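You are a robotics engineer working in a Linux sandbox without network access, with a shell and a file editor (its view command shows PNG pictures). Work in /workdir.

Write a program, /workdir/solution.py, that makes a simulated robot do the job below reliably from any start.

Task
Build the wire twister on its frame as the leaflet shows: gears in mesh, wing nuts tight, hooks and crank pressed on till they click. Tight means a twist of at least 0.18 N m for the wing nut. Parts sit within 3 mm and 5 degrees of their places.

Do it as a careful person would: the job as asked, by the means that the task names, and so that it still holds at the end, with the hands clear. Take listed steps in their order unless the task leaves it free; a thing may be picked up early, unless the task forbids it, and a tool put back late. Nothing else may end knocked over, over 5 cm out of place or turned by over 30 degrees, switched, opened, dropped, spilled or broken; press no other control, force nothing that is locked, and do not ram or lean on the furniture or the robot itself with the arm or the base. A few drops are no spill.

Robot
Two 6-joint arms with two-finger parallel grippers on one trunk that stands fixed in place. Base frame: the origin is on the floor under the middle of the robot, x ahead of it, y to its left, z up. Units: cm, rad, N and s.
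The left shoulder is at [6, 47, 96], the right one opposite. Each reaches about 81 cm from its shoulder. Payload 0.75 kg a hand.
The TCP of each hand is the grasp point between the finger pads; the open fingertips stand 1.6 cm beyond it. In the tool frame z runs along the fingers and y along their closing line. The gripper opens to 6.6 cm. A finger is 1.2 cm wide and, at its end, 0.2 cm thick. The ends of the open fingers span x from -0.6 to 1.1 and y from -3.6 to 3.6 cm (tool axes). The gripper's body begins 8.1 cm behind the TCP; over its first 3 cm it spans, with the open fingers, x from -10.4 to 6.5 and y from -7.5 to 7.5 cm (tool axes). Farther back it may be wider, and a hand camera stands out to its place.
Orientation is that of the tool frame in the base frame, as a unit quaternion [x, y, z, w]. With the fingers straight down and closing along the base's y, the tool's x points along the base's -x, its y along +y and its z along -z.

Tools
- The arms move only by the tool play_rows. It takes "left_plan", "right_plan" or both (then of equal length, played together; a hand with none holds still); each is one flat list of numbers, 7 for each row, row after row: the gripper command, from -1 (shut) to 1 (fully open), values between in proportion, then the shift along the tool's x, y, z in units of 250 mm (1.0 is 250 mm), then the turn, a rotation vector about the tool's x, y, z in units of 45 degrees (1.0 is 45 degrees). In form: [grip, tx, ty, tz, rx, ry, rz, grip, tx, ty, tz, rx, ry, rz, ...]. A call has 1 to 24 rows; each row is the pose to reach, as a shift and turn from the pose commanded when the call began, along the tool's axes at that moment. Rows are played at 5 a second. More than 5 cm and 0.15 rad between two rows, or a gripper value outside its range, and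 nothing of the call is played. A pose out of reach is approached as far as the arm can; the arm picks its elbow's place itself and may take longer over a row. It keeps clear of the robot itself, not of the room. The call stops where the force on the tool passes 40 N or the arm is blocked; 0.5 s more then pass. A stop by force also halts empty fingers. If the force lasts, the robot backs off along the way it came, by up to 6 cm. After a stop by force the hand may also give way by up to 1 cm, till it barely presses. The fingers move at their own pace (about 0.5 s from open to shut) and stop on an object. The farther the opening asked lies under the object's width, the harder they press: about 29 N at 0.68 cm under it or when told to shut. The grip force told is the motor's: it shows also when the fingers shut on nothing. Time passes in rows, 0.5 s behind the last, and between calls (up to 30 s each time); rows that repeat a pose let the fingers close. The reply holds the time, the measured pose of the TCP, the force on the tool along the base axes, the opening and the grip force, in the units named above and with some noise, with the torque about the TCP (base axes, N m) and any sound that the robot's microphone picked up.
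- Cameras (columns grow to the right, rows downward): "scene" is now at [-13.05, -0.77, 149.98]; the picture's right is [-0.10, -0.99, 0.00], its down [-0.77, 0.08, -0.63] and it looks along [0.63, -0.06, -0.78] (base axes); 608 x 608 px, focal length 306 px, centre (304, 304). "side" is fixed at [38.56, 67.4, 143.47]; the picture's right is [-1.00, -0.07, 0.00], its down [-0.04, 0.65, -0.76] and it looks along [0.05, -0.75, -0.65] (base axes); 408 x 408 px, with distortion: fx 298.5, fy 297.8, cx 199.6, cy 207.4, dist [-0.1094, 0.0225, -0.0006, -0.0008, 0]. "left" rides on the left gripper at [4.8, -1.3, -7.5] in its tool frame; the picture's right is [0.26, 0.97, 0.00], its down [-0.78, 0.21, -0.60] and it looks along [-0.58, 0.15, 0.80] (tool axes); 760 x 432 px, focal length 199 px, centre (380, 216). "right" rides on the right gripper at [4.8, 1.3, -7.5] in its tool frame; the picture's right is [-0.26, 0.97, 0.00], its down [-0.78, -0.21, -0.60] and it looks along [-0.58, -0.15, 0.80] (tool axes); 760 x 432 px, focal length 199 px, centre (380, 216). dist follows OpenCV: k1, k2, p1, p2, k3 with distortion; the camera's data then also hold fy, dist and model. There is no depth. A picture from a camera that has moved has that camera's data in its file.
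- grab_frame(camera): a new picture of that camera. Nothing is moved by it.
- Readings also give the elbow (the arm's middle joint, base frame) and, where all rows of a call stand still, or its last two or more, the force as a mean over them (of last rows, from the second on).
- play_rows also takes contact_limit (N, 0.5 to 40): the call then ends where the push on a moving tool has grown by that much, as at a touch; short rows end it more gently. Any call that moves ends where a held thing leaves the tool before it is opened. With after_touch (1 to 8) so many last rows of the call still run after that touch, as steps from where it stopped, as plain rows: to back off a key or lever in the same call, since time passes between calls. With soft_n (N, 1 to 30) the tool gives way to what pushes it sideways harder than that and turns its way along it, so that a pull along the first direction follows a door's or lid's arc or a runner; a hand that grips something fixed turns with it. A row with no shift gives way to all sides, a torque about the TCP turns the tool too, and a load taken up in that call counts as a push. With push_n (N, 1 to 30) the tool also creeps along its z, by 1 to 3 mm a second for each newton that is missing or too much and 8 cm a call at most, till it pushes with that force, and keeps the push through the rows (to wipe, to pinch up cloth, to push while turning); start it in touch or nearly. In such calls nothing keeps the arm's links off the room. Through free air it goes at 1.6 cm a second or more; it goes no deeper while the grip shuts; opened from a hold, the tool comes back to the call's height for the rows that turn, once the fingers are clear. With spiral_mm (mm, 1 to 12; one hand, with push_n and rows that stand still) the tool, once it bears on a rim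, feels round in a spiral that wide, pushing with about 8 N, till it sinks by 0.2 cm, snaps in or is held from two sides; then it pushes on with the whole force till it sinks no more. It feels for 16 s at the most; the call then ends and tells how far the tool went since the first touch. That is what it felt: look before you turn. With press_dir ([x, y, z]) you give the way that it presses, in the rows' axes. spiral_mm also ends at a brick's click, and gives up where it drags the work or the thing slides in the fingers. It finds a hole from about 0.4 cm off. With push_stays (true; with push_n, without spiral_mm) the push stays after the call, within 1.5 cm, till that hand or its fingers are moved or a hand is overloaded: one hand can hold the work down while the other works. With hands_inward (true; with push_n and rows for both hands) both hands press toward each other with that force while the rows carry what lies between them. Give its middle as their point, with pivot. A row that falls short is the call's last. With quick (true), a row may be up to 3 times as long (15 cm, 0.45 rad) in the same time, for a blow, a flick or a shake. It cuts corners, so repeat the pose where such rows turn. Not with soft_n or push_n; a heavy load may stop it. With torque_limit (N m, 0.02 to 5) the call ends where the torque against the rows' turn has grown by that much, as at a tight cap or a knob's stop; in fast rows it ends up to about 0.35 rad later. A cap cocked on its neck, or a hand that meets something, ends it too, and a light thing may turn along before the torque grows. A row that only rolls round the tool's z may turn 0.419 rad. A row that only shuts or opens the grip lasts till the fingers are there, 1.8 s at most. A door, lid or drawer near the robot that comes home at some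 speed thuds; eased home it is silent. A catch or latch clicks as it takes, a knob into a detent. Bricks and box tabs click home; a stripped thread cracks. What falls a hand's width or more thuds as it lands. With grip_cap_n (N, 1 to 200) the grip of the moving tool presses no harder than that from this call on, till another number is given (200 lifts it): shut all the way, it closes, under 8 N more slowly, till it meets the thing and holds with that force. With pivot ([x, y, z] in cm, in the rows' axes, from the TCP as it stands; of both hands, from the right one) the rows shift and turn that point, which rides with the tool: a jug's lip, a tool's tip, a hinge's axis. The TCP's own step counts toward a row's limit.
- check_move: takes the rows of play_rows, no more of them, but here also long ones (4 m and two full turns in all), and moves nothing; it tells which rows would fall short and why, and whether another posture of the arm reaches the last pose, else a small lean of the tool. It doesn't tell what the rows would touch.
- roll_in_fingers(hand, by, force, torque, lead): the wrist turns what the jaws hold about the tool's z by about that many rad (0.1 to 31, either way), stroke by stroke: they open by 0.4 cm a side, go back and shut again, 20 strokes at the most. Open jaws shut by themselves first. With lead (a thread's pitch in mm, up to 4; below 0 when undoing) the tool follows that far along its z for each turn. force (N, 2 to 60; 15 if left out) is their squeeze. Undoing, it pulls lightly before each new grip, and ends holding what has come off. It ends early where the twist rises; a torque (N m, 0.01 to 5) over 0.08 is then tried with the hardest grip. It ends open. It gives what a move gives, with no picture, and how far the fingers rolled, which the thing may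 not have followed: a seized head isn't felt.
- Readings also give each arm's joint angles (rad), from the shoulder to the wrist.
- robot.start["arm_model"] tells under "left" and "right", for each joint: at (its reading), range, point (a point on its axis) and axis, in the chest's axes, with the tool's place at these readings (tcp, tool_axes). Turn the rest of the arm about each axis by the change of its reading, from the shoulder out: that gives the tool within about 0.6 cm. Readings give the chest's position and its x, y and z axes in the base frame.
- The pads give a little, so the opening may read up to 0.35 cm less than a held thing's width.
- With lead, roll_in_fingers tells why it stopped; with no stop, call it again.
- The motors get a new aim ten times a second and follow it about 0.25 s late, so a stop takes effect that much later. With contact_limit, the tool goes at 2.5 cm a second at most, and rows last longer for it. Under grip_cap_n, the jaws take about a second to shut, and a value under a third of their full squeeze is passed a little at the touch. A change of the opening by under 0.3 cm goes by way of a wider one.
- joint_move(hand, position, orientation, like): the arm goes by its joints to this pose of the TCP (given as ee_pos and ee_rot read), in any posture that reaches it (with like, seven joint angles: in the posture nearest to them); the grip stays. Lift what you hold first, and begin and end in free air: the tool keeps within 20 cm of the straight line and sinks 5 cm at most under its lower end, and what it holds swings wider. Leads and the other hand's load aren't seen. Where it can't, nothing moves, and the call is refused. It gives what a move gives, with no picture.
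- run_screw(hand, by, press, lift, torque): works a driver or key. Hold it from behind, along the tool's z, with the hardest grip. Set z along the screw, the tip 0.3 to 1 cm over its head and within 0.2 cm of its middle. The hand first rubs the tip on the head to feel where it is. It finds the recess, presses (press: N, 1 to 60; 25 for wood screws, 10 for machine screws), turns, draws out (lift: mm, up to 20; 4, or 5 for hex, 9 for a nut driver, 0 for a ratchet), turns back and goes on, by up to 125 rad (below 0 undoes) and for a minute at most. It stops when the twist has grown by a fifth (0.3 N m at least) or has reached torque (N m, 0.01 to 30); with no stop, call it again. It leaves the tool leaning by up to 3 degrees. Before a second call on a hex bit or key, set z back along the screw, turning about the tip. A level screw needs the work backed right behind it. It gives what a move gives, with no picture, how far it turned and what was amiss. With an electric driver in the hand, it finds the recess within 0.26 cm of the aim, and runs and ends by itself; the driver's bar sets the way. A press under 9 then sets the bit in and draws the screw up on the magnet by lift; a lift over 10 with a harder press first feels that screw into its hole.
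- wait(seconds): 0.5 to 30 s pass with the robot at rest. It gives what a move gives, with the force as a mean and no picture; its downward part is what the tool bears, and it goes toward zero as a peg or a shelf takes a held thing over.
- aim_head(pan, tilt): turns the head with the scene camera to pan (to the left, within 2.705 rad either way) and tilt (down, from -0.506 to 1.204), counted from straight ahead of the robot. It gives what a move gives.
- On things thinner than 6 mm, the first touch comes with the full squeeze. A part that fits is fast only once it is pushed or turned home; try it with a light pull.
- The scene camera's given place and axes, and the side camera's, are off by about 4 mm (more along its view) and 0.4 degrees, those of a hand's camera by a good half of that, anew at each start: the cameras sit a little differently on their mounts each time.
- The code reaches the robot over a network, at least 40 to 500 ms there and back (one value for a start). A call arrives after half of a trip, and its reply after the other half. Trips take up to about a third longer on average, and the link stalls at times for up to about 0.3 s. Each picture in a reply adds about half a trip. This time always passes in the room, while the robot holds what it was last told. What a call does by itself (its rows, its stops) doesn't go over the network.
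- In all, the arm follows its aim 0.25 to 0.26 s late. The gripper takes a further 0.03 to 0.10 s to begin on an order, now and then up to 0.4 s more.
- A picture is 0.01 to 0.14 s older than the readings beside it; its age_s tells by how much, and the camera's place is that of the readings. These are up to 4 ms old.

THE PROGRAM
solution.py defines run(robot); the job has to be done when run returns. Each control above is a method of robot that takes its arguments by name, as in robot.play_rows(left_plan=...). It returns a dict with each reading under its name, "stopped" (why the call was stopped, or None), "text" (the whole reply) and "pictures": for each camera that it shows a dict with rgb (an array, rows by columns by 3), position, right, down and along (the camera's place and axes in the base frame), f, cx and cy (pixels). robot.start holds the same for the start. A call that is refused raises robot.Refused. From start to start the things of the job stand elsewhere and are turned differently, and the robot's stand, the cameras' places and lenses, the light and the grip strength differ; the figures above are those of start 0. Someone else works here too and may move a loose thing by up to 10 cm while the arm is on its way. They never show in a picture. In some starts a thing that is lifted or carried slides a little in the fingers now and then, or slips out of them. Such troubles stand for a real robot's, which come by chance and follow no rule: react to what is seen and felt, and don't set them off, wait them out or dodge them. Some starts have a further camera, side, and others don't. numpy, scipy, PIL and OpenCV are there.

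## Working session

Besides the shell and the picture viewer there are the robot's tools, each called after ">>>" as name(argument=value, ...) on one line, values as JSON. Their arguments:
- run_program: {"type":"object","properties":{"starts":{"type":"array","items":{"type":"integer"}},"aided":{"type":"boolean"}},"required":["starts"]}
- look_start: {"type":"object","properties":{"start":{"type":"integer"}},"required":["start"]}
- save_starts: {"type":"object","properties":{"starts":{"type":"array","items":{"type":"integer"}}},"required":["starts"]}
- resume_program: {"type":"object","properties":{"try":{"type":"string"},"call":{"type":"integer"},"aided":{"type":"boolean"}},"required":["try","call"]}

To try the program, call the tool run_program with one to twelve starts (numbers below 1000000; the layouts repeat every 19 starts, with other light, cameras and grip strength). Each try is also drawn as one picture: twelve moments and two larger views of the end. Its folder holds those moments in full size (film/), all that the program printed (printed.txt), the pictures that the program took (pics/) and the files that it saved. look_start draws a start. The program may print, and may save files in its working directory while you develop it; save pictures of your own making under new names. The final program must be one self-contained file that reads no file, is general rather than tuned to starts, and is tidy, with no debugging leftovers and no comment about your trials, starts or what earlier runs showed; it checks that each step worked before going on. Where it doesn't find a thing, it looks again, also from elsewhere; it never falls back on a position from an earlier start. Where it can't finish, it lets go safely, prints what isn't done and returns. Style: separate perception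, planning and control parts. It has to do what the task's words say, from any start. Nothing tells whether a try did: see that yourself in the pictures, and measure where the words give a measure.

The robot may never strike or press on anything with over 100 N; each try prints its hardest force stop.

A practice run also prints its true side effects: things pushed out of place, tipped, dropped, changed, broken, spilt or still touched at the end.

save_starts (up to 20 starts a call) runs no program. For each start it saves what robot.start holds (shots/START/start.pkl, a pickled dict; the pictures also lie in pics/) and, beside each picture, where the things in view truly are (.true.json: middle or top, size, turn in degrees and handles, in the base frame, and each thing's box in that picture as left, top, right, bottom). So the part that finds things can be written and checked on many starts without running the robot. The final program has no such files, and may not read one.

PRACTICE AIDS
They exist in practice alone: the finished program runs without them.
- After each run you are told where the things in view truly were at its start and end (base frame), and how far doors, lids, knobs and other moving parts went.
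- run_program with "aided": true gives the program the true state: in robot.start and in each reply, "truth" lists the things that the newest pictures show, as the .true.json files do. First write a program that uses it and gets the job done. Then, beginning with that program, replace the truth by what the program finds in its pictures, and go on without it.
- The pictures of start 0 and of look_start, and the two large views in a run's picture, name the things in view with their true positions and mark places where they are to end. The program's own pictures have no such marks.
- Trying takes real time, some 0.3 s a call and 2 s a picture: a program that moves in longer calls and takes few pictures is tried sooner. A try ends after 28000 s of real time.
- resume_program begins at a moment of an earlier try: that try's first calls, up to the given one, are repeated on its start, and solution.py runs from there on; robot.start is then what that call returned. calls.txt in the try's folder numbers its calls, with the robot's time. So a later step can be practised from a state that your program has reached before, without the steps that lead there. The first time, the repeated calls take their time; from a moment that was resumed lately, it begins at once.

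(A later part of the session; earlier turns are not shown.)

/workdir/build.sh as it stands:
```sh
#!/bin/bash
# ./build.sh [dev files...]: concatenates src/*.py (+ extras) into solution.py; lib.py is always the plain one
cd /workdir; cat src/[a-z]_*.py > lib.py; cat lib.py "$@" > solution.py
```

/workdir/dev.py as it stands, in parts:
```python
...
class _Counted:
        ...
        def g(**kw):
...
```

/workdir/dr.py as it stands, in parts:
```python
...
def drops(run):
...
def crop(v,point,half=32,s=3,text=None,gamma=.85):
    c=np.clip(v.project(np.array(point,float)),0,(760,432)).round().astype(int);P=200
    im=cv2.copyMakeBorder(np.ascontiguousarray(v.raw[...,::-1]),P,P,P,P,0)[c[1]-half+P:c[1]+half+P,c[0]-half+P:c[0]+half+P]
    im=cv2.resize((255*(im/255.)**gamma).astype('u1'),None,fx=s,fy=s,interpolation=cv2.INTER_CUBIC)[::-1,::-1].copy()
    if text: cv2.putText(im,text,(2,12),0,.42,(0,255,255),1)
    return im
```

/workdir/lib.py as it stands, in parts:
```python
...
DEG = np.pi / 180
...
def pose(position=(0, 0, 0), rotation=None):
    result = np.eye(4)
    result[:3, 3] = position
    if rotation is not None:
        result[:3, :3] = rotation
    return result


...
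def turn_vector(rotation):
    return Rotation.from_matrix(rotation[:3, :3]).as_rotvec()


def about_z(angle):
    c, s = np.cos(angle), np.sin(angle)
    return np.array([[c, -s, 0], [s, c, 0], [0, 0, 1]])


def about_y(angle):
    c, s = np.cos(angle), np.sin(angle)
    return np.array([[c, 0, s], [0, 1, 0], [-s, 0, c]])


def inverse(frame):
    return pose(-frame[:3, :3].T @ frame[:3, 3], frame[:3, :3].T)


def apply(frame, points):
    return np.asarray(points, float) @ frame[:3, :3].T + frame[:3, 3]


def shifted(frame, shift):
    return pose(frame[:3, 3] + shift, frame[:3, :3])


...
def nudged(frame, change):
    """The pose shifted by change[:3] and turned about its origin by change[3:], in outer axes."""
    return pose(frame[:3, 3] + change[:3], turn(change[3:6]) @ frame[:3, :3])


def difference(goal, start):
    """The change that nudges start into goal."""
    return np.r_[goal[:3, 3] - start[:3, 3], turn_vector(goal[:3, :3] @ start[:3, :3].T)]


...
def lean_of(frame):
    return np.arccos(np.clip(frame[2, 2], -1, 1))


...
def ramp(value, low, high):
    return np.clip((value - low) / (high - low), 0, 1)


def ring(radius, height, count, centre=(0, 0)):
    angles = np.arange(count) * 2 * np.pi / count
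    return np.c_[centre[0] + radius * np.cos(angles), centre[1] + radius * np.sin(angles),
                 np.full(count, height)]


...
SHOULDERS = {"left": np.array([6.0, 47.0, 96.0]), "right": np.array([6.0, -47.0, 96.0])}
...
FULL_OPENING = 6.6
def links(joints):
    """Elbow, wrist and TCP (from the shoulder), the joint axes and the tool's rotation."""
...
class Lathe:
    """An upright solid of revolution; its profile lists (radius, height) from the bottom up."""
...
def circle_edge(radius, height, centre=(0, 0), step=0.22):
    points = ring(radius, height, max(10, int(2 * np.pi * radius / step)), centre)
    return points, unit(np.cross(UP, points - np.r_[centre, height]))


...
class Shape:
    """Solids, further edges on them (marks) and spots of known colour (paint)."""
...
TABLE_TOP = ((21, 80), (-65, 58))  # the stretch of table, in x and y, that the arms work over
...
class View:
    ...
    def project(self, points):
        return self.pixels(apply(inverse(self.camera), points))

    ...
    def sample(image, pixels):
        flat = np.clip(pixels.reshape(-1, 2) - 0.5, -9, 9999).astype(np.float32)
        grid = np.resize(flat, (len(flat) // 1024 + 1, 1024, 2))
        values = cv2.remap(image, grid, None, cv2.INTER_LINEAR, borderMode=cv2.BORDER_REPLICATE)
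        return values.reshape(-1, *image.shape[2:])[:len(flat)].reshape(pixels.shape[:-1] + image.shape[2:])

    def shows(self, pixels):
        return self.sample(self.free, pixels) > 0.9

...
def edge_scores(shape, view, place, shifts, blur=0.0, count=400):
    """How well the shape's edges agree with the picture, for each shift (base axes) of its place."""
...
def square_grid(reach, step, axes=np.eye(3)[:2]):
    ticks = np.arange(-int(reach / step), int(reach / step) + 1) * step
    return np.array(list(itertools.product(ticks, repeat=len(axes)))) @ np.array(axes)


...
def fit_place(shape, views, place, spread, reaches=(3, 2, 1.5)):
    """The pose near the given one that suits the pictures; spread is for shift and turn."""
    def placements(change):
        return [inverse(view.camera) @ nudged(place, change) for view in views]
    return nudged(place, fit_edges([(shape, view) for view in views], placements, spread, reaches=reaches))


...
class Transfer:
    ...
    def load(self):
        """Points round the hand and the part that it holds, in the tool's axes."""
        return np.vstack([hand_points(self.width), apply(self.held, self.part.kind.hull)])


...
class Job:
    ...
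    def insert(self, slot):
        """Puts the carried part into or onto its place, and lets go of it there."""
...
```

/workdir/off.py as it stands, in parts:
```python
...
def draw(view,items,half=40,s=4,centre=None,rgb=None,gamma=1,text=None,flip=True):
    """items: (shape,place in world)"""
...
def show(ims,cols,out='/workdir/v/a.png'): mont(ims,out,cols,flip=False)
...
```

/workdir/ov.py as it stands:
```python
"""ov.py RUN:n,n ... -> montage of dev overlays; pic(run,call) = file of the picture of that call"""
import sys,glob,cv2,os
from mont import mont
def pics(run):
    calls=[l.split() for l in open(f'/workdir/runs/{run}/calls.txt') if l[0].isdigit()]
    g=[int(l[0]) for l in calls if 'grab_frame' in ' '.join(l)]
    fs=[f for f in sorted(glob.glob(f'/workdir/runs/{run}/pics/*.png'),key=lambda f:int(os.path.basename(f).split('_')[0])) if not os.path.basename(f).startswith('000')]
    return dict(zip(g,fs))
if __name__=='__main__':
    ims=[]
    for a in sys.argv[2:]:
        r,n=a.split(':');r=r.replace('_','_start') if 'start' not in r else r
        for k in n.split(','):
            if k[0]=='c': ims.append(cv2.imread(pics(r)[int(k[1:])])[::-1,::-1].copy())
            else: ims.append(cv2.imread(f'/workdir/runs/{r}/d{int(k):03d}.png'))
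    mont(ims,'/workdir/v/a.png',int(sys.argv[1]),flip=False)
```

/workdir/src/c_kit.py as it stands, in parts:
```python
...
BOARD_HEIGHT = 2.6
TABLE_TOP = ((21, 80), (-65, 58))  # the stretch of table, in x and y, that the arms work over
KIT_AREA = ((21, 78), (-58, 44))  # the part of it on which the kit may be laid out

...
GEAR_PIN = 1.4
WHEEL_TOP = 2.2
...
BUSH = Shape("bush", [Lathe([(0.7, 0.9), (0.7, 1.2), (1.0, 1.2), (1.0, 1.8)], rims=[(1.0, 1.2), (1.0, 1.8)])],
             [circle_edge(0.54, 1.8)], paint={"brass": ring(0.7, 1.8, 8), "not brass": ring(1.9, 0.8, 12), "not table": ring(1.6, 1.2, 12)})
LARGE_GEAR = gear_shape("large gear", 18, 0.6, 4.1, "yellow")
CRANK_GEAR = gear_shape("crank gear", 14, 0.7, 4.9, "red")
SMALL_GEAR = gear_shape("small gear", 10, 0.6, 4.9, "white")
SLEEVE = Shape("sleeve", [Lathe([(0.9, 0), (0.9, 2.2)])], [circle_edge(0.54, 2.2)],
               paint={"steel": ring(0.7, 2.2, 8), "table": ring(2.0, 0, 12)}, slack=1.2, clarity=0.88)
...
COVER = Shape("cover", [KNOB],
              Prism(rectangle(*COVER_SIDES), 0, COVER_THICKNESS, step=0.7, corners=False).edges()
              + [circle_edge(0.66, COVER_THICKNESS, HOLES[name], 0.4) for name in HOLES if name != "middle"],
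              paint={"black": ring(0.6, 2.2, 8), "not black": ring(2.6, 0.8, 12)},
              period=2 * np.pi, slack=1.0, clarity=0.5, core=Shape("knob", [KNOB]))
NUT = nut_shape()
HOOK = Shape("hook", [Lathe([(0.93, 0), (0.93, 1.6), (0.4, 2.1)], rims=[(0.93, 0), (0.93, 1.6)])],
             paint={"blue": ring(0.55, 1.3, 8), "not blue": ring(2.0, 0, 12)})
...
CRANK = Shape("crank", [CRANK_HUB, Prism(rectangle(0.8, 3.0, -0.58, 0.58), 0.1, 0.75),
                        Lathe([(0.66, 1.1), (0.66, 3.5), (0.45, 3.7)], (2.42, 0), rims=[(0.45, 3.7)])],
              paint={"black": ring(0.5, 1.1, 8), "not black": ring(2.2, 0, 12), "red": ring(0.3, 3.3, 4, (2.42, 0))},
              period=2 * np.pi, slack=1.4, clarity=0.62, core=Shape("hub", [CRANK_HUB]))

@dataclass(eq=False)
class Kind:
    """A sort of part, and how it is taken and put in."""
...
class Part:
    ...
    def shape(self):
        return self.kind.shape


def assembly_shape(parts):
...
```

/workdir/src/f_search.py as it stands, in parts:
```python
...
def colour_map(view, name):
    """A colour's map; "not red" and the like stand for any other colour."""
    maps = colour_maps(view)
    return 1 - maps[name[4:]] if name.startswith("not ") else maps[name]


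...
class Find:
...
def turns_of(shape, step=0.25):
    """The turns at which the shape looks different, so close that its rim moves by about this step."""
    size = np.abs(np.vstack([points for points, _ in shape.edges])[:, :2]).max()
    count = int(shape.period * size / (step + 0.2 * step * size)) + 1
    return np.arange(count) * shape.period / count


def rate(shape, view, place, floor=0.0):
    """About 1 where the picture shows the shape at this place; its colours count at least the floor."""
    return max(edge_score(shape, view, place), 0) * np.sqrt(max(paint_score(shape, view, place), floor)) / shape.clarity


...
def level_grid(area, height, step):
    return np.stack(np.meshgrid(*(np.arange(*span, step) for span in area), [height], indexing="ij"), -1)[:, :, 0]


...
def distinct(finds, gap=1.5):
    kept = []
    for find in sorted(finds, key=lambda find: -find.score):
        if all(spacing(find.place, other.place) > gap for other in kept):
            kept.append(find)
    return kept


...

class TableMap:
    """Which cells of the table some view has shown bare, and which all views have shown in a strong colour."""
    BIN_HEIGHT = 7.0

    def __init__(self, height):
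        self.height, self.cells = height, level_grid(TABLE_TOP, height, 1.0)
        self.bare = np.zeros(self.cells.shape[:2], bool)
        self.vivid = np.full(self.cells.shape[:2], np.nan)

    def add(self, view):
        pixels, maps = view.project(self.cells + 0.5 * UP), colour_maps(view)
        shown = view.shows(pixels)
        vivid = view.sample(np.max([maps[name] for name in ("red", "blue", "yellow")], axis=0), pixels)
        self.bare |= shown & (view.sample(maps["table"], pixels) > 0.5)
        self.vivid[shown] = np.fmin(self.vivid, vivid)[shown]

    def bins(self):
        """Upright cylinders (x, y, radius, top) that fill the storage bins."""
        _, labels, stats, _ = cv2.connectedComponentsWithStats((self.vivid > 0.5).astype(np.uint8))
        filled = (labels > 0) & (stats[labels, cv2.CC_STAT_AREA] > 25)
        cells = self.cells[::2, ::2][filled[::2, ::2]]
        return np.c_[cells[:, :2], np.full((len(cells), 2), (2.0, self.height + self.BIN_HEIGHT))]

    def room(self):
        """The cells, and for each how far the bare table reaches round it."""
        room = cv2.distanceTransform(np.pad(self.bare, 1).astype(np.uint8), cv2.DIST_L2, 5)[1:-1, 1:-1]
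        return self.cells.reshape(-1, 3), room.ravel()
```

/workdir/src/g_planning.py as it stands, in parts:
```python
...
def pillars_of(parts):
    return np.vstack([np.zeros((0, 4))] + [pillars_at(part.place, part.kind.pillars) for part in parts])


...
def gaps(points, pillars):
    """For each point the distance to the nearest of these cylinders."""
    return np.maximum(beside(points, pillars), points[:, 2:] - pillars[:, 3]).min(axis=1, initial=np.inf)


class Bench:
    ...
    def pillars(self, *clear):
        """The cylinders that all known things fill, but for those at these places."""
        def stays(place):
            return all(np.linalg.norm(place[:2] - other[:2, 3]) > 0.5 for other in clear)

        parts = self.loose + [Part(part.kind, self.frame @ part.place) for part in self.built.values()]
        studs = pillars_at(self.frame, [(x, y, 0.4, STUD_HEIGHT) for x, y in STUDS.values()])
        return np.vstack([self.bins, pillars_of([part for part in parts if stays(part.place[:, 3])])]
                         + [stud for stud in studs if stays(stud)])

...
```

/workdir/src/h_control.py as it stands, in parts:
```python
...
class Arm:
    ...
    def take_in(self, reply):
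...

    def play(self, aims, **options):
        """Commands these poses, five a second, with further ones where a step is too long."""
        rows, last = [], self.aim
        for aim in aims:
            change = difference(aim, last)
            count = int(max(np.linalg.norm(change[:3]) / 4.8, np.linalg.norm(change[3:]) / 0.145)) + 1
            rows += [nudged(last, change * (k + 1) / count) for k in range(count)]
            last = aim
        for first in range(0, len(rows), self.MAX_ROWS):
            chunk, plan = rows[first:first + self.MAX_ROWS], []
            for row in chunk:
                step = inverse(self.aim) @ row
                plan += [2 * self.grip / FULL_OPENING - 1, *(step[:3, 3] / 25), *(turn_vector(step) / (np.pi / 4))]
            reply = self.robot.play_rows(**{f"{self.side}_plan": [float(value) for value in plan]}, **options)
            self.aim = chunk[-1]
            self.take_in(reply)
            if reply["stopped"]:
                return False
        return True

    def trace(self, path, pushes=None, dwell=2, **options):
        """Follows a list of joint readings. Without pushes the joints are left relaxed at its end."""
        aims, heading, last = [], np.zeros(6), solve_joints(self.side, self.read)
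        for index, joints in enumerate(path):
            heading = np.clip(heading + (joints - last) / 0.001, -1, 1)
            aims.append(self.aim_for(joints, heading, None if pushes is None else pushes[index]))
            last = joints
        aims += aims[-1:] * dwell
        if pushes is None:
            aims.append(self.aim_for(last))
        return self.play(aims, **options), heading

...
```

View /workdir/v/a.png

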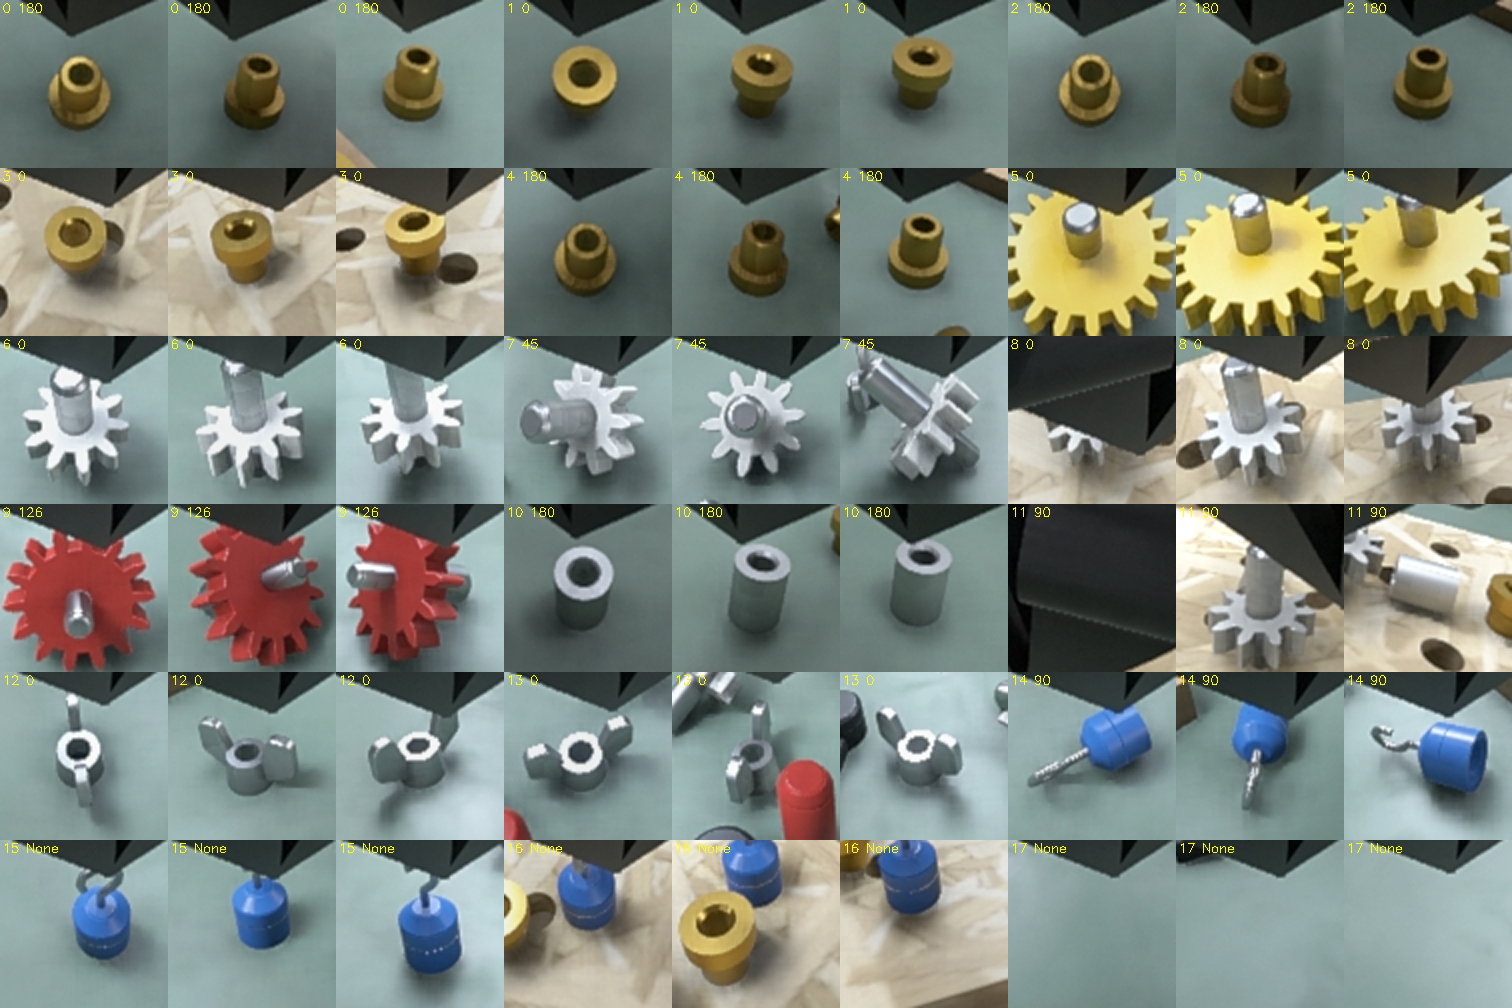

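```bash
cd /workdir; python3 - <<'E'
import sys;sys.path.insert(0,'/workdir')
from dr import *
import pickle
ims=[cv2.resize(cv2.imread('start0/pics/000_side.png'),None,fx=1.5,fy=1.5),cv2.imread('runs/034_start45/pics/000_scene.png')]
show(ims,2)
for run,cs in (('034_start45',(270,274,275)),('034_start46',(149,150))):
    d=pickle.load(open(f'runs/{run}/dev.pkl','rb'))
    for m in d['moves']:
        if m['call'] in cs:
            P,_,R=links(m['target']);print(run,m['call'],m['side'],'elbow,wrist,tcp',(P+SHOULDERS[m['side']]).round(1).tolist(),'x',R[:,0],'z',R[:,2],'got',(links(m['q'])[0][2]+SHOULDERS[m['side']]))
s=pickle.load(open('shots/0/start.pkl','rb'));print([k for k in s]);print(s['text'][-600:])
E
```

```text
034_start45 270 right elbow,wrist,tcp [[7.7, -44.6, 126.4], [16.4, -32.0, 100.7], [18.5, -28.8, 81.1]] x [-0.52 -0.83 -0.19] z [ 0.11  0.16 -0.98] got [ 18.47 -28.43  84.64]
034_start45 275 right elbow,wrist,tcp [[6.1, -40.1, 125.8], [6.2, -29.2, 97.9], [15.7, -28.9, 80.3]] x [-0.88 -0.05 -0.48] z [ 0.48  0.02 -0.88] got [ 15.87 -28.9   85.69]
['stopped', 'text', 'time', 'left_ee_pos', 'left_ee_rot', 'left_ft_force', 'left_moment', 'left_opening', 'left_grip_force', 'left_joint angles', 'left_elbow', 'right_ee_pos', 'right_ee_rot', 'right_ft_force', 'right_moment', 'right_opening', 'right_grip_force', 'right_joint angles', 'right_elbow', 'chest position', 'chest axes', 'head pan, tilt', 'pictures', 'arm_model']
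oment: [0.04, -0.02, -0.02]
left_opening: 6.59
left_grip_force: 0.0
left_joint angles: [1.073, 0.405, 0.0, 0.99, 0.003, 1.761, 1.066]
left_elbow: [14.34, 31.89, 121.24]
right_ee_pos: [29.33, -74.71, 101.67]
right_ee_rot: [0.001, 1.0, 0.01, -0.01]
right_ft_force: [-0.2, -0.1, -0.1]
right_moment: [0.0, 0.0, -0.01]
right_opening: 6.6
right_grip_force: 0.0
right_joint angles: [-0.869, 0.038, 0.0, 1.67, -0.003, 1.463, -0.867]
right_elbow: [10.5, -52.49, 125.61]
chest position: [-0.01, -0.02, 96.01]
chest axes: [[1.0, -0.0004, 0.0], [0.0004, 1.0, 0.0], [0.0, 0.0, 1.0]]
head pan, tilt: [-0.101, 0.89]
```

View /workdir/v/a.png

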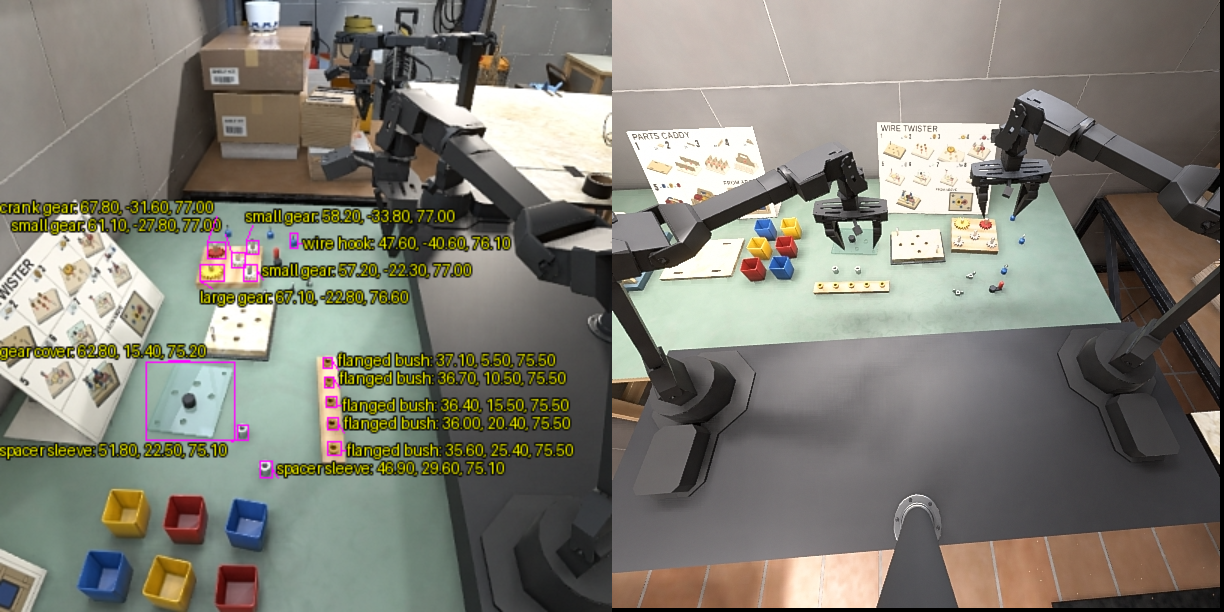

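```bash
cd /workdir; python3 - <<'E'
import sys;sys.path.insert(0,'/workdir')
from dr import *
import json
# deck edge from the scene and the side cameras of start 0, and from several scene pictures
def edge(f,cols,rows):
    p=json.load(open(f[:-3]+'json'));im=cv2.imread(f).astype(float);g=im[...,1]-im[...,2];out=[]
    for c in cols:
        col=cv2.blur(g[:,c-3:c+4],(7,1))[:,3];r=[r for r in range(*rows) if col[r]>8 and col[r+3:r+12].max()<5][-1]+1.5
        d=np.array(p['along'])+np.array(p['right'])*(c-p['cx'])/p['f']+np.array(p['down'])*(r-p['cy'])/p['f']
        out.append([(np.array(p['position'])+d*(z-p['position'][2])/d[2])[:2].round(1).tolist() for z in (82.5,)][0])
    return out
for s in (44,45,46): print(edge(f'runs/034_start{s}/pics/000_scene.png',(200,304,400),(280,420)))
# from hand views
D=drops('034_start45');d=D[5]
ims=[d['view'](s).raw[::-1,::-1,::-1].copy() for s in d['far'][:2]]
for im,s in zip(ims,d['far']):
    v=d['view'](s)
    for z,c in ((82.5,(0,0,255)),(80,(255,0,0))):
      for x in (18,20,22):
        for p in v.project(np.array([(x,y,z) for y in np.arange(-50,0,1.)])): cv2.circle(im,(760-int(p[0]),432-int(p[1])),1,c,-1)
show(ims,2)
E
```

```text
Traceback (most recent call last):
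  File "<stdin>", line 12, in <module>
  File "<stdin>", line 8, in edge
IndexError: list index out of range
```

View /workdir/v/a.png

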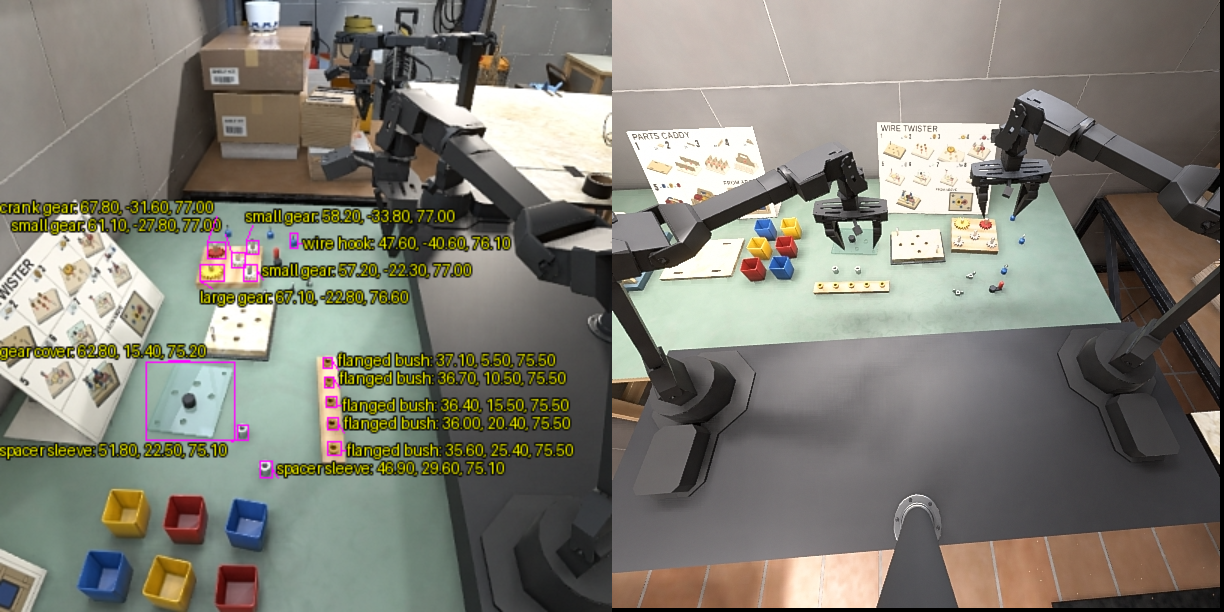

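```bash
cd /workdir; python3 - <<'E'
import sys;sys.path.insert(0,'/workdir')
from dr import *
import json
def hit(f,c,r):
    p=json.load(open(f[:-3]+'json'));d=np.array(p['along'])+np.array(p['right'])*(c-p['cx'])/p['f']+np.array(p['down'])*(r-p['cy'])/p['f']
    return [(np.array(p['position'])+d*(z-p['position'][2])/d[2])[:2].round(1).tolist() for z in (80,82.5)]
print(hit('runs/034_start45/pics/000_scene.png',304,336),hit('runs/034_start45/pics/000_scene.png',150,344),hit('start0/pics/000_side.png',278,200),hit('start0/pics/000_side.png',304,380))
D=drops('034_start45');d=D[5]
ims=[d['view'](s).raw[::-1,::-1,::-1].copy() for s in d['far'][:2]]
for im,s in zip(ims,d['far']):
    v=d['view'](s)
    for z,c in ((82.5,(0,0,255)),):
      for x in (16,18,20):
        for p in v.project(np.array([(x,y,z) for y in np.arange(-50,0,1.)])): cv2.circle(im,(760-int(p[0]),432-int(p[1])),1,c,-1)
show(ims,2)
E
```

```text
[[19.1, -2.5], [17.9, -2.4]] [[19.3, 39.2], [18.1, 37.8]] [[17.5, -11.3], [18.3, -8.2]] [[19.7, 44.1], [20.5, 45.0]]
```

View /workdir/v/a.png

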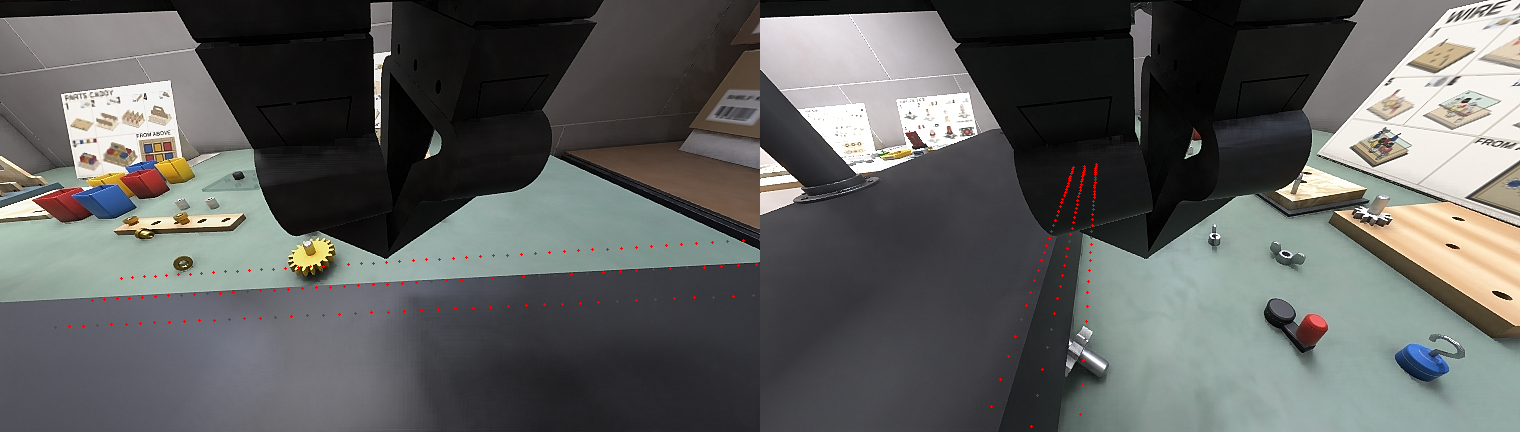

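```bash
cd /workdir; python3 - <<'E'
import sys;sys.path.insert(0,'/workdir')
from dr import *
ims=[]
for d in drops('034_start45')+drops('034_start46'):
    if d['n'] in (3,4,5,8,11) : continue
    p=d['truth']['centre'] if d['truth'] else np.r_[d['clue'][:2],75]
    for s in d['close']: ims.append(crop(d['view'](s),p,42,2,'%d %s'%(d['n'],d['truth'] and d['truth']['tilt'])) if d['truth'] else cv2.resize(crop(d['view'](s),p,168,1,str(d['n'])),(168,168),interpolation=3))
d=drops('034_start44')[17]
for s in d['far']: ims.append(cv2.resize(crop(d['view'](s),np.r_[d['clue'][:2],75],168,1,str(d['n'])),(168,168),interpolation=3))
show(ims,9)
E
```

```text
(no output)
```

View /workdir/v/a.png

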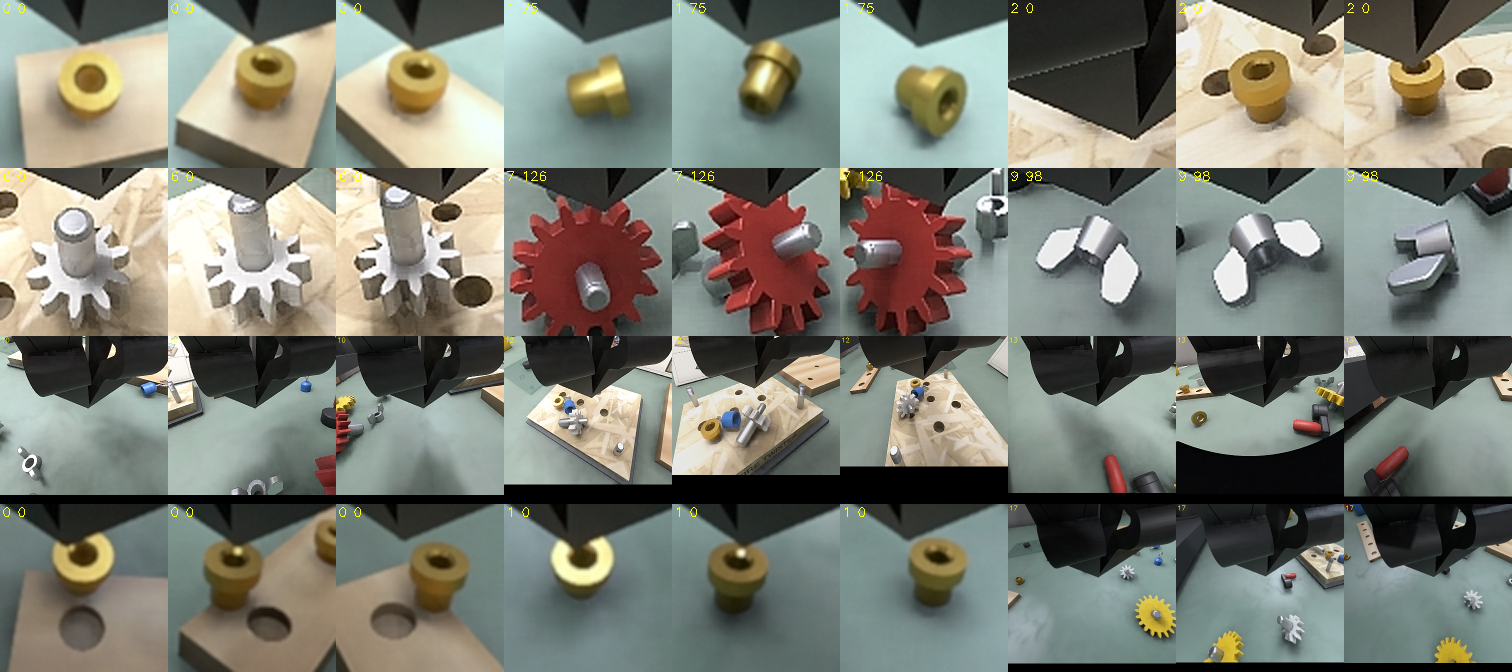

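```bash
cd /workdir; python3 - <<'E'
def sub(path, old, new):
    s=open(path).read()
    assert s.count(old)==1, (path, old, s.count(old))
    open(path,'w').write(s.replace(old,new))
def cut(path, a, b, new):
    s=open(path).read()
    i=s.index(a); j=s.index(b,i) if b else len(s)
    open(path,'w').write(s[:i]+new+s[j:])
K='src/c_kit.py'
sub(K,'''KIT_AREA = (''','''DECK = (-1982.0, 0, 2000.0, 82.5)  # the robot's own deck, as the rim of a vast cylinder: x, y, radius, top
KIT_AREA = (''')
sub(K,'TABLE_TOP = ((21, 80)','TABLE_TOP = ((19, 80)')
sub(K,'''@dataclass(eq=False)
class Kind:''','''def whole(shape, colour, body, solids=(), marks=(), clarity=0.6):
    """The shape with the pieces that are hidden while it is laid out; body lists points inside its coloured piece."""
    return Shape(shape.name, shape.solids + list(solids), shape.marks + list(marks), {colour: np.vstack(body)},
                 shape.period, clarity=clarity)


def whole_gear(shape, colour, radius):
    pin = Lathe([(0.33, 0), (0.47, 0.17), (0.47, GEAR_PIN)], rims=[(0.36, 0), (0.47, GEAR_PIN)])
    return whole(shape, colour, [ring(radius, (GEAR_PIN + WHEEL_TOP) / 2, 12)], [pin], clarity=0.5)


WHOLE = {
    BUSH: whole(BUSH, "brass", [ring(0.5, 0.4, 6), ring(0.75, 1.5, 8)],
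                [Lathe([(0.62, 0), (0.7, 0.1), (0.7, 1.0)], rims=[(0.68, 0.05), (0.7, 1.2)])], [circle_edge(0.46, 0)]),
    LARGE_GEAR: whole_gear(LARGE_GEAR, "yellow", 1.9),
    CRANK_GEAR: whole_gear(CRANK_GEAR, "red", 1.5),
    SMALL_GEAR: whole_gear(SMALL_GEAR, "white", 1.0),
    SLEEVE: whole(SLEEVE, "steel", [ring(0.6, 0.5, 6), ring(0.6, 1.7, 6)], marks=[circle_edge(0.54, 0)]),
    COVER: whole(COVER, "black", [ring(0.8, 1.8, 8)], clarity=0.45),
    NUT: whole(NUT, "steel", [ring(0.5, 0.6, 4), ring(1.3, 1.3, 2)], marks=[circle_edge(0.42, 0)], clarity=0.5),
    HOOK: whole(HOOK, "blue", [ring(0.6, 0.4, 6), ring(0.6, 1.4, 6)], marks=[circle_edge(0.7, 0)]),
    CRANK: whole(CRANK, "red", [ring(0.4, z, 4, (2.42, 0)) for z in (1.7, 3.1)], clarity=0.5)}


@dataclass(eq=False)
class Kind:''')
sub(K,'''        return self.kind.shape

''','''        return WHOLE[self.kind.shape] if self.astray else self.kind.shape

''')
sub('src/g_planning.py',"np.vstack([self.bins, pillars_of(","np.vstack([DECK, self.bins, pillars_of(")
sub('src/f_search.py','''class TableMap:''','''def colour_hints(shape, views, area, table):
    """Points over this area at which the views agree on a patch of the shape's colour and size, the best first."""
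    (colour, body), = shape.paint.items()
    size, hints = 0.3 + np.sqrt(np.var(body, axis=0).sum()), []
    for height in table + np.arange(0.9, 9, 0.6):
        spots, layers = level_grid(area, height, 0.25), []
        for view in views:
            pixels = view.project(spots)
            shown = view.shows(pixels).astype(np.float32)
            layer = np.dstack([view.sample(colour_map(view, colour), pixels) * shown, shown])
            inner, outer = (cv2.GaussianBlur(layer, (0, 0), width * size) for width in (1.6, 6))
            contrast = inner[..., 0] / np.maximum(inner[..., 1], 0.5) - outer[..., 0] / np.maximum(outer[..., 1], 0.3)
            layers.append(np.ma.array(contrast, mask=shown == 0))
        layers = np.ma.stack(layers)
        scores = ((layers.min(0) + layers.mean(0)) / 2).filled(0) * ramp(layers.count(0), 0.8, 2.4)
        peaks = (scores >= cv2.dilate(scores, np.ones((7, 7)))) & (scores > 0.08)
        hints += [Find(score, pose(spot)) for score, spot in zip(scores[peaks], spots[peaks])]
    return sorted(hints, key=lambda hint: -hint.score)


def attitudes(shape, count):
    """Rotations that stand the shape's axis in so many directions, with each of its turns about that axis."""
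    return [about_z(2.4 * index) @ about_y(np.arccos(1 - 2 * index / (count - 1))) @ about_z(roll)
            for index in range(count) for roll in turns_of(shape, 0.4)]


def sight_stray(shape, views, point):
    """The pose, leaning in any way, that suits the views best for a shape whose coloured piece is at this point."""
    heart = next(iter(shape.paint.values())).mean(0)
    shifts, rough = square_grid(0.61, 0.15, np.eye(3)), []
    for rotation in attitudes(shape, 120):
        place = pose(point - rotation @ heart, rotation)
        scores = sum(edge_scores(shape, view, place, shifts, 1.5, 80) for view in views)
        rough.append(Find(scores.max(), shifted(place, shifts[scores.argmax()])))
    finds = []
    for find in sorted(rough, key=lambda find: -find.score)[:14]:
        place = fit_place(shape, views, find.place, [0.3] * 3 + [0.2] * 3, (4, 3, 2, 2, 1.5))
        finds.append(Find(np.mean([rate(shape, view, place, 0.3) for view in views]), place))
    return max(finds, key=lambda find: find.score)


class TableMap:''')
cut('src/h_control.py','    def play(','    def trace(','''    def play(self, aims, **options):
        """Commands these poses, five a second, with further ones where a step is too long."""
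        aims = list(aims)
        while aims:
            plan, last = [], self.aim
            while aims and len(plan) < 7 * self.MAX_ROWS:
                change = difference(aims[0], last)
                count = int(max(np.linalg.norm(change[:3]) / 4.8, np.linalg.norm(change[3:]) / 0.145)) + 1
                last = aims.pop(0) if count == 1 else nudged(last, change / count)
                step = inverse(self.aim) @ last
                plan += [2 * self.grip / FULL_OPENING - 1, *(step[:3, 3] / 25), *(turn_vector(step) / (np.pi / 4))]
            reply = self.robot.play_rows(**{f"{self.side}_plan": [float(value) for value in plan]}, **options)
            self.aim = last
            self.take_in(reply)
            if reply["stopped"]:
                return False
        return True

''')
E
./build.sh dev.py; cat > /tmp/s1.py <<'E'
import sys;sys.path.insert(0,'/workdir')
from dr import *
ims=[];half=int(sys.argv[1])
for d in (drops('034_start44')+drops('034_start45')+drops('034_start46'))[half::2]:
    sh=WHOLE[d['K'].shape];b=d['bench'];c=d['clue'];V=[d['view'](s) for s in d['far']];t=time.time()
    H=colour_hints(sh,V,((c[0]-14,c[0]+14),(c[1]-14,c[1]+14)),b.table);known=b.pillars()
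    H=distinct([h for h in H if gaps(h.place[None,:3,3],known)[0]>.2],2.0)
    T=d['truth'];s='%s %d %s %s tilt %s '%(d['run'][-2:],d['n'],sh.name,d['where'],T and T['tilt'])
    s+=' '.join('%.2f%s'%(h.score,'*(%.1f)'%np.linalg.norm(h.place[:3,3]-T['centre']) if T and np.linalg.norm(h.place[:2,3]-T['centre'][:2])<2 else '') for h in H[:5])
    print(s,'%.1fs'%(time.time()-t),flush=True)
E
(python3 /tmp/s1.py 0 > /tmp/o0 & python3 /tmp/s1.py 1 > /tmp/o1; wait); sort -n -k1 -k2 /tmp/o0 /tmp/o1
```

```text
44 0 bush rack tilt 180 0.69 0.67 0.62 0.56*(0.9) 0.39 0.5s
44 1 bush table tilt 0 0.72*(0.8) 0.13 0.13 0.11 0.09 0.4s
44 2 bush table tilt 180 0.68*(0.3) 0.65 0.52 0.12 0.12 0.5s
44 3 bush frame tilt 0 0.43*(0.8) 0.34 0.29 0.26 0.22 0.4s
44 4 bush table tilt 180 0.67 0.58 0.47*(1.8) 0.35 0.19 0.6s
44 5 large gear table tilt 0 0.28*(2.0) 0.27*(1.4) 0.12 0.09 0.4s
44 6 small gear table tilt 0 0.47*(1.1) 0.22 0.15 0.09 0.08 0.7s
44 7 small gear table tilt 45 0.56*(0.9) 0.35 0.29 0.26*(3.1) 0.24 0.6s
44 8 small gear frame tilt 0 0.40*(0.6) 0.38 0.32*(2.8) 0.32 0.28 0.7s
44 9 crank gear table tilt 126 0.10 0.6s
44 10 sleeve table tilt 180 0.60*(1.1) 0.49 0.43 0.34 0.28 0.7s
44 11 sleeve frame tilt 90 0.41 0.33 0.28 0.28 0.27 0.5s
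44 12 wing nut table tilt 0 0.60*(1.0) 0.48 0.47 0.43 0.37 0.7s
44 13 wing nut table tilt 0 0.56 0.50 0.48 0.46*(0.8) 0.44 0.6s
44 14 hook table tilt 90 0.33*(2.0) 0.13 0.13 0.13 0.12 0.4s
44 15 hook table tilt None 0.70 0.14 0.13 0.11 0.11 0.5s
44 16 hook frame tilt None 0.63 0.09 0.5s
44 17 crank table tilt None 0.10 0.08 0.08 0.5s
45 0 bush rack tilt 0 0.40*(1.7) 0.37 0.35 0.34 0.31 0.4s
45 1 bush table tilt 75 0.33*(0.6) 0.27 0.26 0.26 0.24 0.5s
45 2 bush frame tilt 0 0.28 0.22*(0.6) 0.22 0.22 0.20 0.5s
45 3 large gear table tilt 0 0.50*(1.8) 0.19 0.15 0.09 0.09 0.5s
45 4 small gear table tilt 0 0.45*(0.8) 0.21 0.16 0.15 0.12 0.7s
45 5 small gear table tilt 116  0.4s
45 6 small gear frame tilt 0 0.46*(0.6) 0.42 0.42 0.38 0.37 0.5s
45 7 crank gear table tilt 126 0.33 0.25 0.20*(2.0) 0.11 0.5s
45 8 sleeve table tilt 180 0.53*(0.9) 0.34 0.32 0.31 0.30 0.5s
45 9 wing nut table tilt 98 0.44*(1.9) 0.34 0.31 0.30 0.19 0.6s
45 10 hook table tilt None 0.52 0.45 0.24 0.12 0.12 0.4s
45 11 hook table tilt 0 0.70*(1.2) 0.44 0.13 0.11 0.11 0.6s
45 12 hook frame tilt None 0.69 0.11 0.10 0.09 0.09 0.4s
45 13 crank table tilt None 0.60 0.32 0.11 0.09 0.5s
46 0 bush rack tilt 0 0.71*(0.9) 0.60 0.49 0.47 0.30 0.4s
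46 1 bush table tilt 0 0.62 0.59 0.53*(1.0) 0.47 0.15 0.5s
```

```bash
cd /workdir; python3 - <<'E'
def sub(path, old, new):
    s=open(path).read()
    assert s.count(old)==1, (path, old, s.count(old))
    open(path,'w').write(s.replace(old,new))
def cut(path, a, b, new):
    s=open(path).read()
    i=s.index(a); j=s.index(b,i) if b else len(s)
    open(path,'w').write(s[:i]+new+s[j:])
cut('src/f_search.py','def colour_hints(','def attitudes(','''def unexplained(view, colour, bench):
    """Two layers: the colour's map, and where it counts; it does not count on known things of that colour."""
    colours, counts = colour_map(view, colour), view.free.copy()
    for x, y, radius, top in bench.pillars():
        corners = np.vstack([ring(radius + 0.15, z, 10, (x, y)) for z in (top + 0.1, max(top - 3.5, bench.table))])
        corners = apply(inverse(view.camera), corners)
        if corners[:, 2].min() > 1:
            outline = cv2.convexHull(view.pixels(corners).round().astype(np.int32))
            inside = cv2.fillConvexPoly(np.zeros(counts.shape, np.uint8), outline, 1)
            if cv2.mean(colours, inside)[0] > 0.2:
                counts[inside > 0] = 0
    return np.dstack([colours * counts, counts]).astype(np.float32)


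def colour_hints(shape, views, bench, middle, reach):
    """Points near the middle at which the views agree on a patch of the shape's colour and size, the best first."""
    (colour, body), = shape.paint.items()
    size, hints = 0.3 + np.sqrt(np.var(body, axis=0).sum()), []
    area = [np.clip((at - reach, at + reach), *span) for at, span in zip(middle, TABLE_TOP)]
    maps = [unexplained(view, colour, bench) for view in views]
    for height in bench.table + np.arange(0.9, 9, 0.6):
        spots, layers = level_grid(np.add(area, (-3, 3)), height, 0.25), []
        for view, pair in zip(views, maps):
            pair = view.sample(pair, view.project(spots))
            inner, outer = (cv2.GaussianBlur(pair, (0, 0), width * size) for width in (1.6, 6))
            contrast = inner[..., 0] / np.maximum(inner[..., 1], 0.7) - outer[..., 0] / np.maximum(outer[..., 1], 0.3)
            layers.append(np.ma.array(contrast, mask=pair[..., 1] < 0.9))
        layers = np.ma.stack(layers)
        scores = ((layers.min(0) + layers.mean(0)) / 2).filled(0) * ramp(layers.count(0), 0.8, 2.4)
        peaks = (scores >= cv2.dilate(scores, np.ones((7, 7)))) & (scores > 0.08)
        hints += [Find(score * (1 - 0.4 * np.linalg.norm(spot[:2] - middle[:2]) / (reach + 3)), pose(spot))
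                  for score, spot in zip(scores[peaks], spots[peaks])]
    return distinct(hints, 2.5)


''')
E
./build.sh dev.py; cat > /tmp/s1.py <<'E'
import sys;sys.path.insert(0,'/workdir')
from dr import *
ims=[];half=int(sys.argv[1]);out=[]
for d in (drops('034_start44')+drops('034_start45')+drops('034_start46'))[half::2]:
    sh=WHOLE[d['K'].shape];b=d['bench'];c=d['clue'];V=[d['view'](s) for s in d['far']];t=time.time()
    H=colour_hints(sh,V,b,c,12)
    T=d['truth'];s='%s %d %s %s tilt %s '%(d['run'][-2:],d['n'],sh.name,d['where'],T and T['tilt'])
    s+=' '.join('%.2f%s'%(h.score,'*(%.1f)'%np.linalg.norm(h.place[:3,3]-T['centre']) if T and np.linalg.norm(h.place[:2,3]-T['centre'][:2])<2.5 else '') for h in H[:4])
    V=[d['view'](s) for s in d['close']];H=colour_hints(sh,V,b,np.array(T['centre']) if T else H[0].place[:3,3] if H else c,1);t=time.time()
    if H:
        f=sight_stray(sh,V,H[0].place[:3,3]);heart=apply(f.place,next(iter(sh.paint.values())).mean(0))
        s+=' | hint off %s score %.2f lean %.0f'%((H[0].place[:3,3]-heart).round(1),f.score,lean_of(f.place)/DEG)
        out.append(((d['run'],d['n']),f.place,[cv2.resize(draw(v,[(sh,f.place)],half=48,s=2,text='%s %d'%(d['run'][-2:],d['n']),gamma=.8),(168,168),interpolation=3) for v in V]))
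    print(s,'%.0fs'%(time.time()-t),flush=True)
pickle.dump(out,open(f'/tmp/s1_{half}.pkl','wb'))
E
(python3 /tmp/s1.py 0 > /tmp/o0 & python3 /tmp/s1.py 1 > /tmp/o1; wait); sort -n -k1,1 -k2,2 /tmp/o0 /tmp/o1
```

```text
44 0 bush rack tilt 180 0.49*(0.9) 0.10 0.09 0.08 | hint off [-0.2  0.   0.1] score 1.24 lean 177 6s
44 1 bush table tilt 0 0.72*(0.8) 0.10 0.08 0.08 | hint off [0.1 0.1 0.4] score 1.26 lean 2 5s
44 2 bush table tilt 180 0.55*(0.3) 0.08 0.08 0.07 | hint off [0.  0.1 0. ] score 1.31 lean 178 5s
44 3 bush frame tilt 0 0.42*(0.8) 0.18 0.15 0.14*(5.8) | hint off [-0.  -0.   0.8] score 1.25 lean 1 7s
44 4 bush table tilt 180 0.35 0.15 0.11*(1.0) | hint off [-0.1  0.2 -0.1] score 1.01 lean 75 5s
44 5 large gear table tilt 0 0.27*(0.8) 0.15*(3.9) 0.13 | hint off [-0.7 -0.7  0.7] score 1.32 lean 1 17s
44 6 small gear table tilt 0 0.47*(0.9) 0.16 0.08 0.06 | hint off [-0.4 -0.  -0. ] score 1.29 lean 0 17s
44 7 small gear table tilt 45 0.54*(0.9) 0.20*(4.3) 0.13 0.08 | hint off [0.5 0.5 0.5] score 0.92 lean 44 17s
44 8 small gear frame tilt 0 0.39*(0.6) 0.24 0.23 0.20 | hint off [ 0.7  0.2 -0.1] score 0.81 lean 1 21s
44 9 crank gear table tilt 126 0.09 | hint off [ 0.4 -0.5 -0.6] score 0.28 lean 48 15s
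44 10 sleeve table tilt 180 0.53*(1.1) 0.34 0.29 0.24 | hint off [-0.1  0.1 -0.2] score 1.37 lean 0 6s
44 11 sleeve frame tilt 90 0.28 0.25 0.23 0.22 0s
44 12 wing nut table tilt 0 0.48*(1.0) 0.40 0.28 0.28 | hint off [-0.8 -0.4  0. ] score 1.29 lean 0 51s
44 13 wing nut table tilt 0 0.42 0.41*(0.8) 0.39 0.35 | hint off [ 0.1  0.  -0. ] score 1.15 lean 0 52s
44 14 hook table tilt 90 0.22*(2.0) 0.09 | hint off [ 0.1  0.  -0.2] score 0.79 lean 71 7s
44 15 hook table tilt None 0.69 0.10 0.09 0.09 | hint off [-0.1  0.1 -0.1] score 1.40 lean 1 7s
44 16 hook frame tilt None 0.63 0.07 | hint off [-0.1 -0.1  0.4] score 1.28 lean 1 6s
44 17 crank table tilt None 0.09 0.06 | hint off [ 0.6 -0.7  0.7] score 0.16 lean 100 166s
45 0 bush rack tilt 0 0.36 0.35 0.31*(1.7) 0.25 | hint off [0.1 0.1 0.5] score 1.15 lean 1 6s
45 1 bush table tilt 75 0.31*(0.8) 0.20 0.19 0.18 | hint off [-0.1 -0.   0. ] score 1.06 lean 76 8s
45 2 bush frame tilt 0 0.22*(0.6) 0.20 0.19 0.18 | hint off [ 0.1  0.  -0.3] score 0.85 lean 0 7s
45 3 large gear table tilt 0 0.48*(1.7) 0.14 0.13 0.08 | hint off [-0.2 -0.7  0.2] score 1.42 lean 0 12s
45 4 small gear table tilt 0 0.44*(0.8) 0.13 0.08 0.07 | hint off [-0.1  0.5 -0.4] score 1.12 lean 1 22s
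45 5 small gear table tilt 116  0s
45 6 small gear frame tilt 0 0.45*(0.6) 0.29 0.29 0.28 | hint off [-0.9 -0.   0.5] score 0.98 lean 0 20s
45 7 crank gear table tilt 126 0.16*(1.9) 0.10 | hint off [0.5 0.4 1. ] score 0.94 lean 124 13s
45 8 sleeve table tilt 180 0.44*(0.8) 0.26 0.25 0.23 | hint off [ 0.3 -0.   1. ] score 1.25 lean 180 6s
45 9 wing nut table tilt 98 0.36*(1.6) 0.27 0.21 0.16 | hint off [-0.3  0.6  0.1] score 1.18 lean 98 46s
45 10 hook table tilt None 0.36 0.09 0.08 0.07 | hint off [-0.6 -0.   0.2] score 0.55 lean 67 6s
45 11 hook table tilt 0 0.70*(1.2) 0.37 0.11 0.10 | hint off [-0.1 -0.  -0. ] score 1.39 lean 1 6s
45 12 hook frame tilt None 0.48 0.09 0.08 | hint off [-0.   0.2  0.2] score 0.93 lean 107 6s
45 13 crank table tilt None 0.51 0.07 | hint off [-0.1 -0.2  0.3] score 1.25 lean 94 162s
46 0 bush rack tilt 0 0.71*(0.9) 0.09 0.09*(7.0) 0.09 | hint off [-0.  -0.1  0.6] score 1.30 lean 1 6s
46 1 bush table tilt 0 0.53*(1.0) 0.09 0.08*(4.1) 0.07 | hint off [ 0.1 -0.1  0.5] score 1.26 lean 1 6s
```

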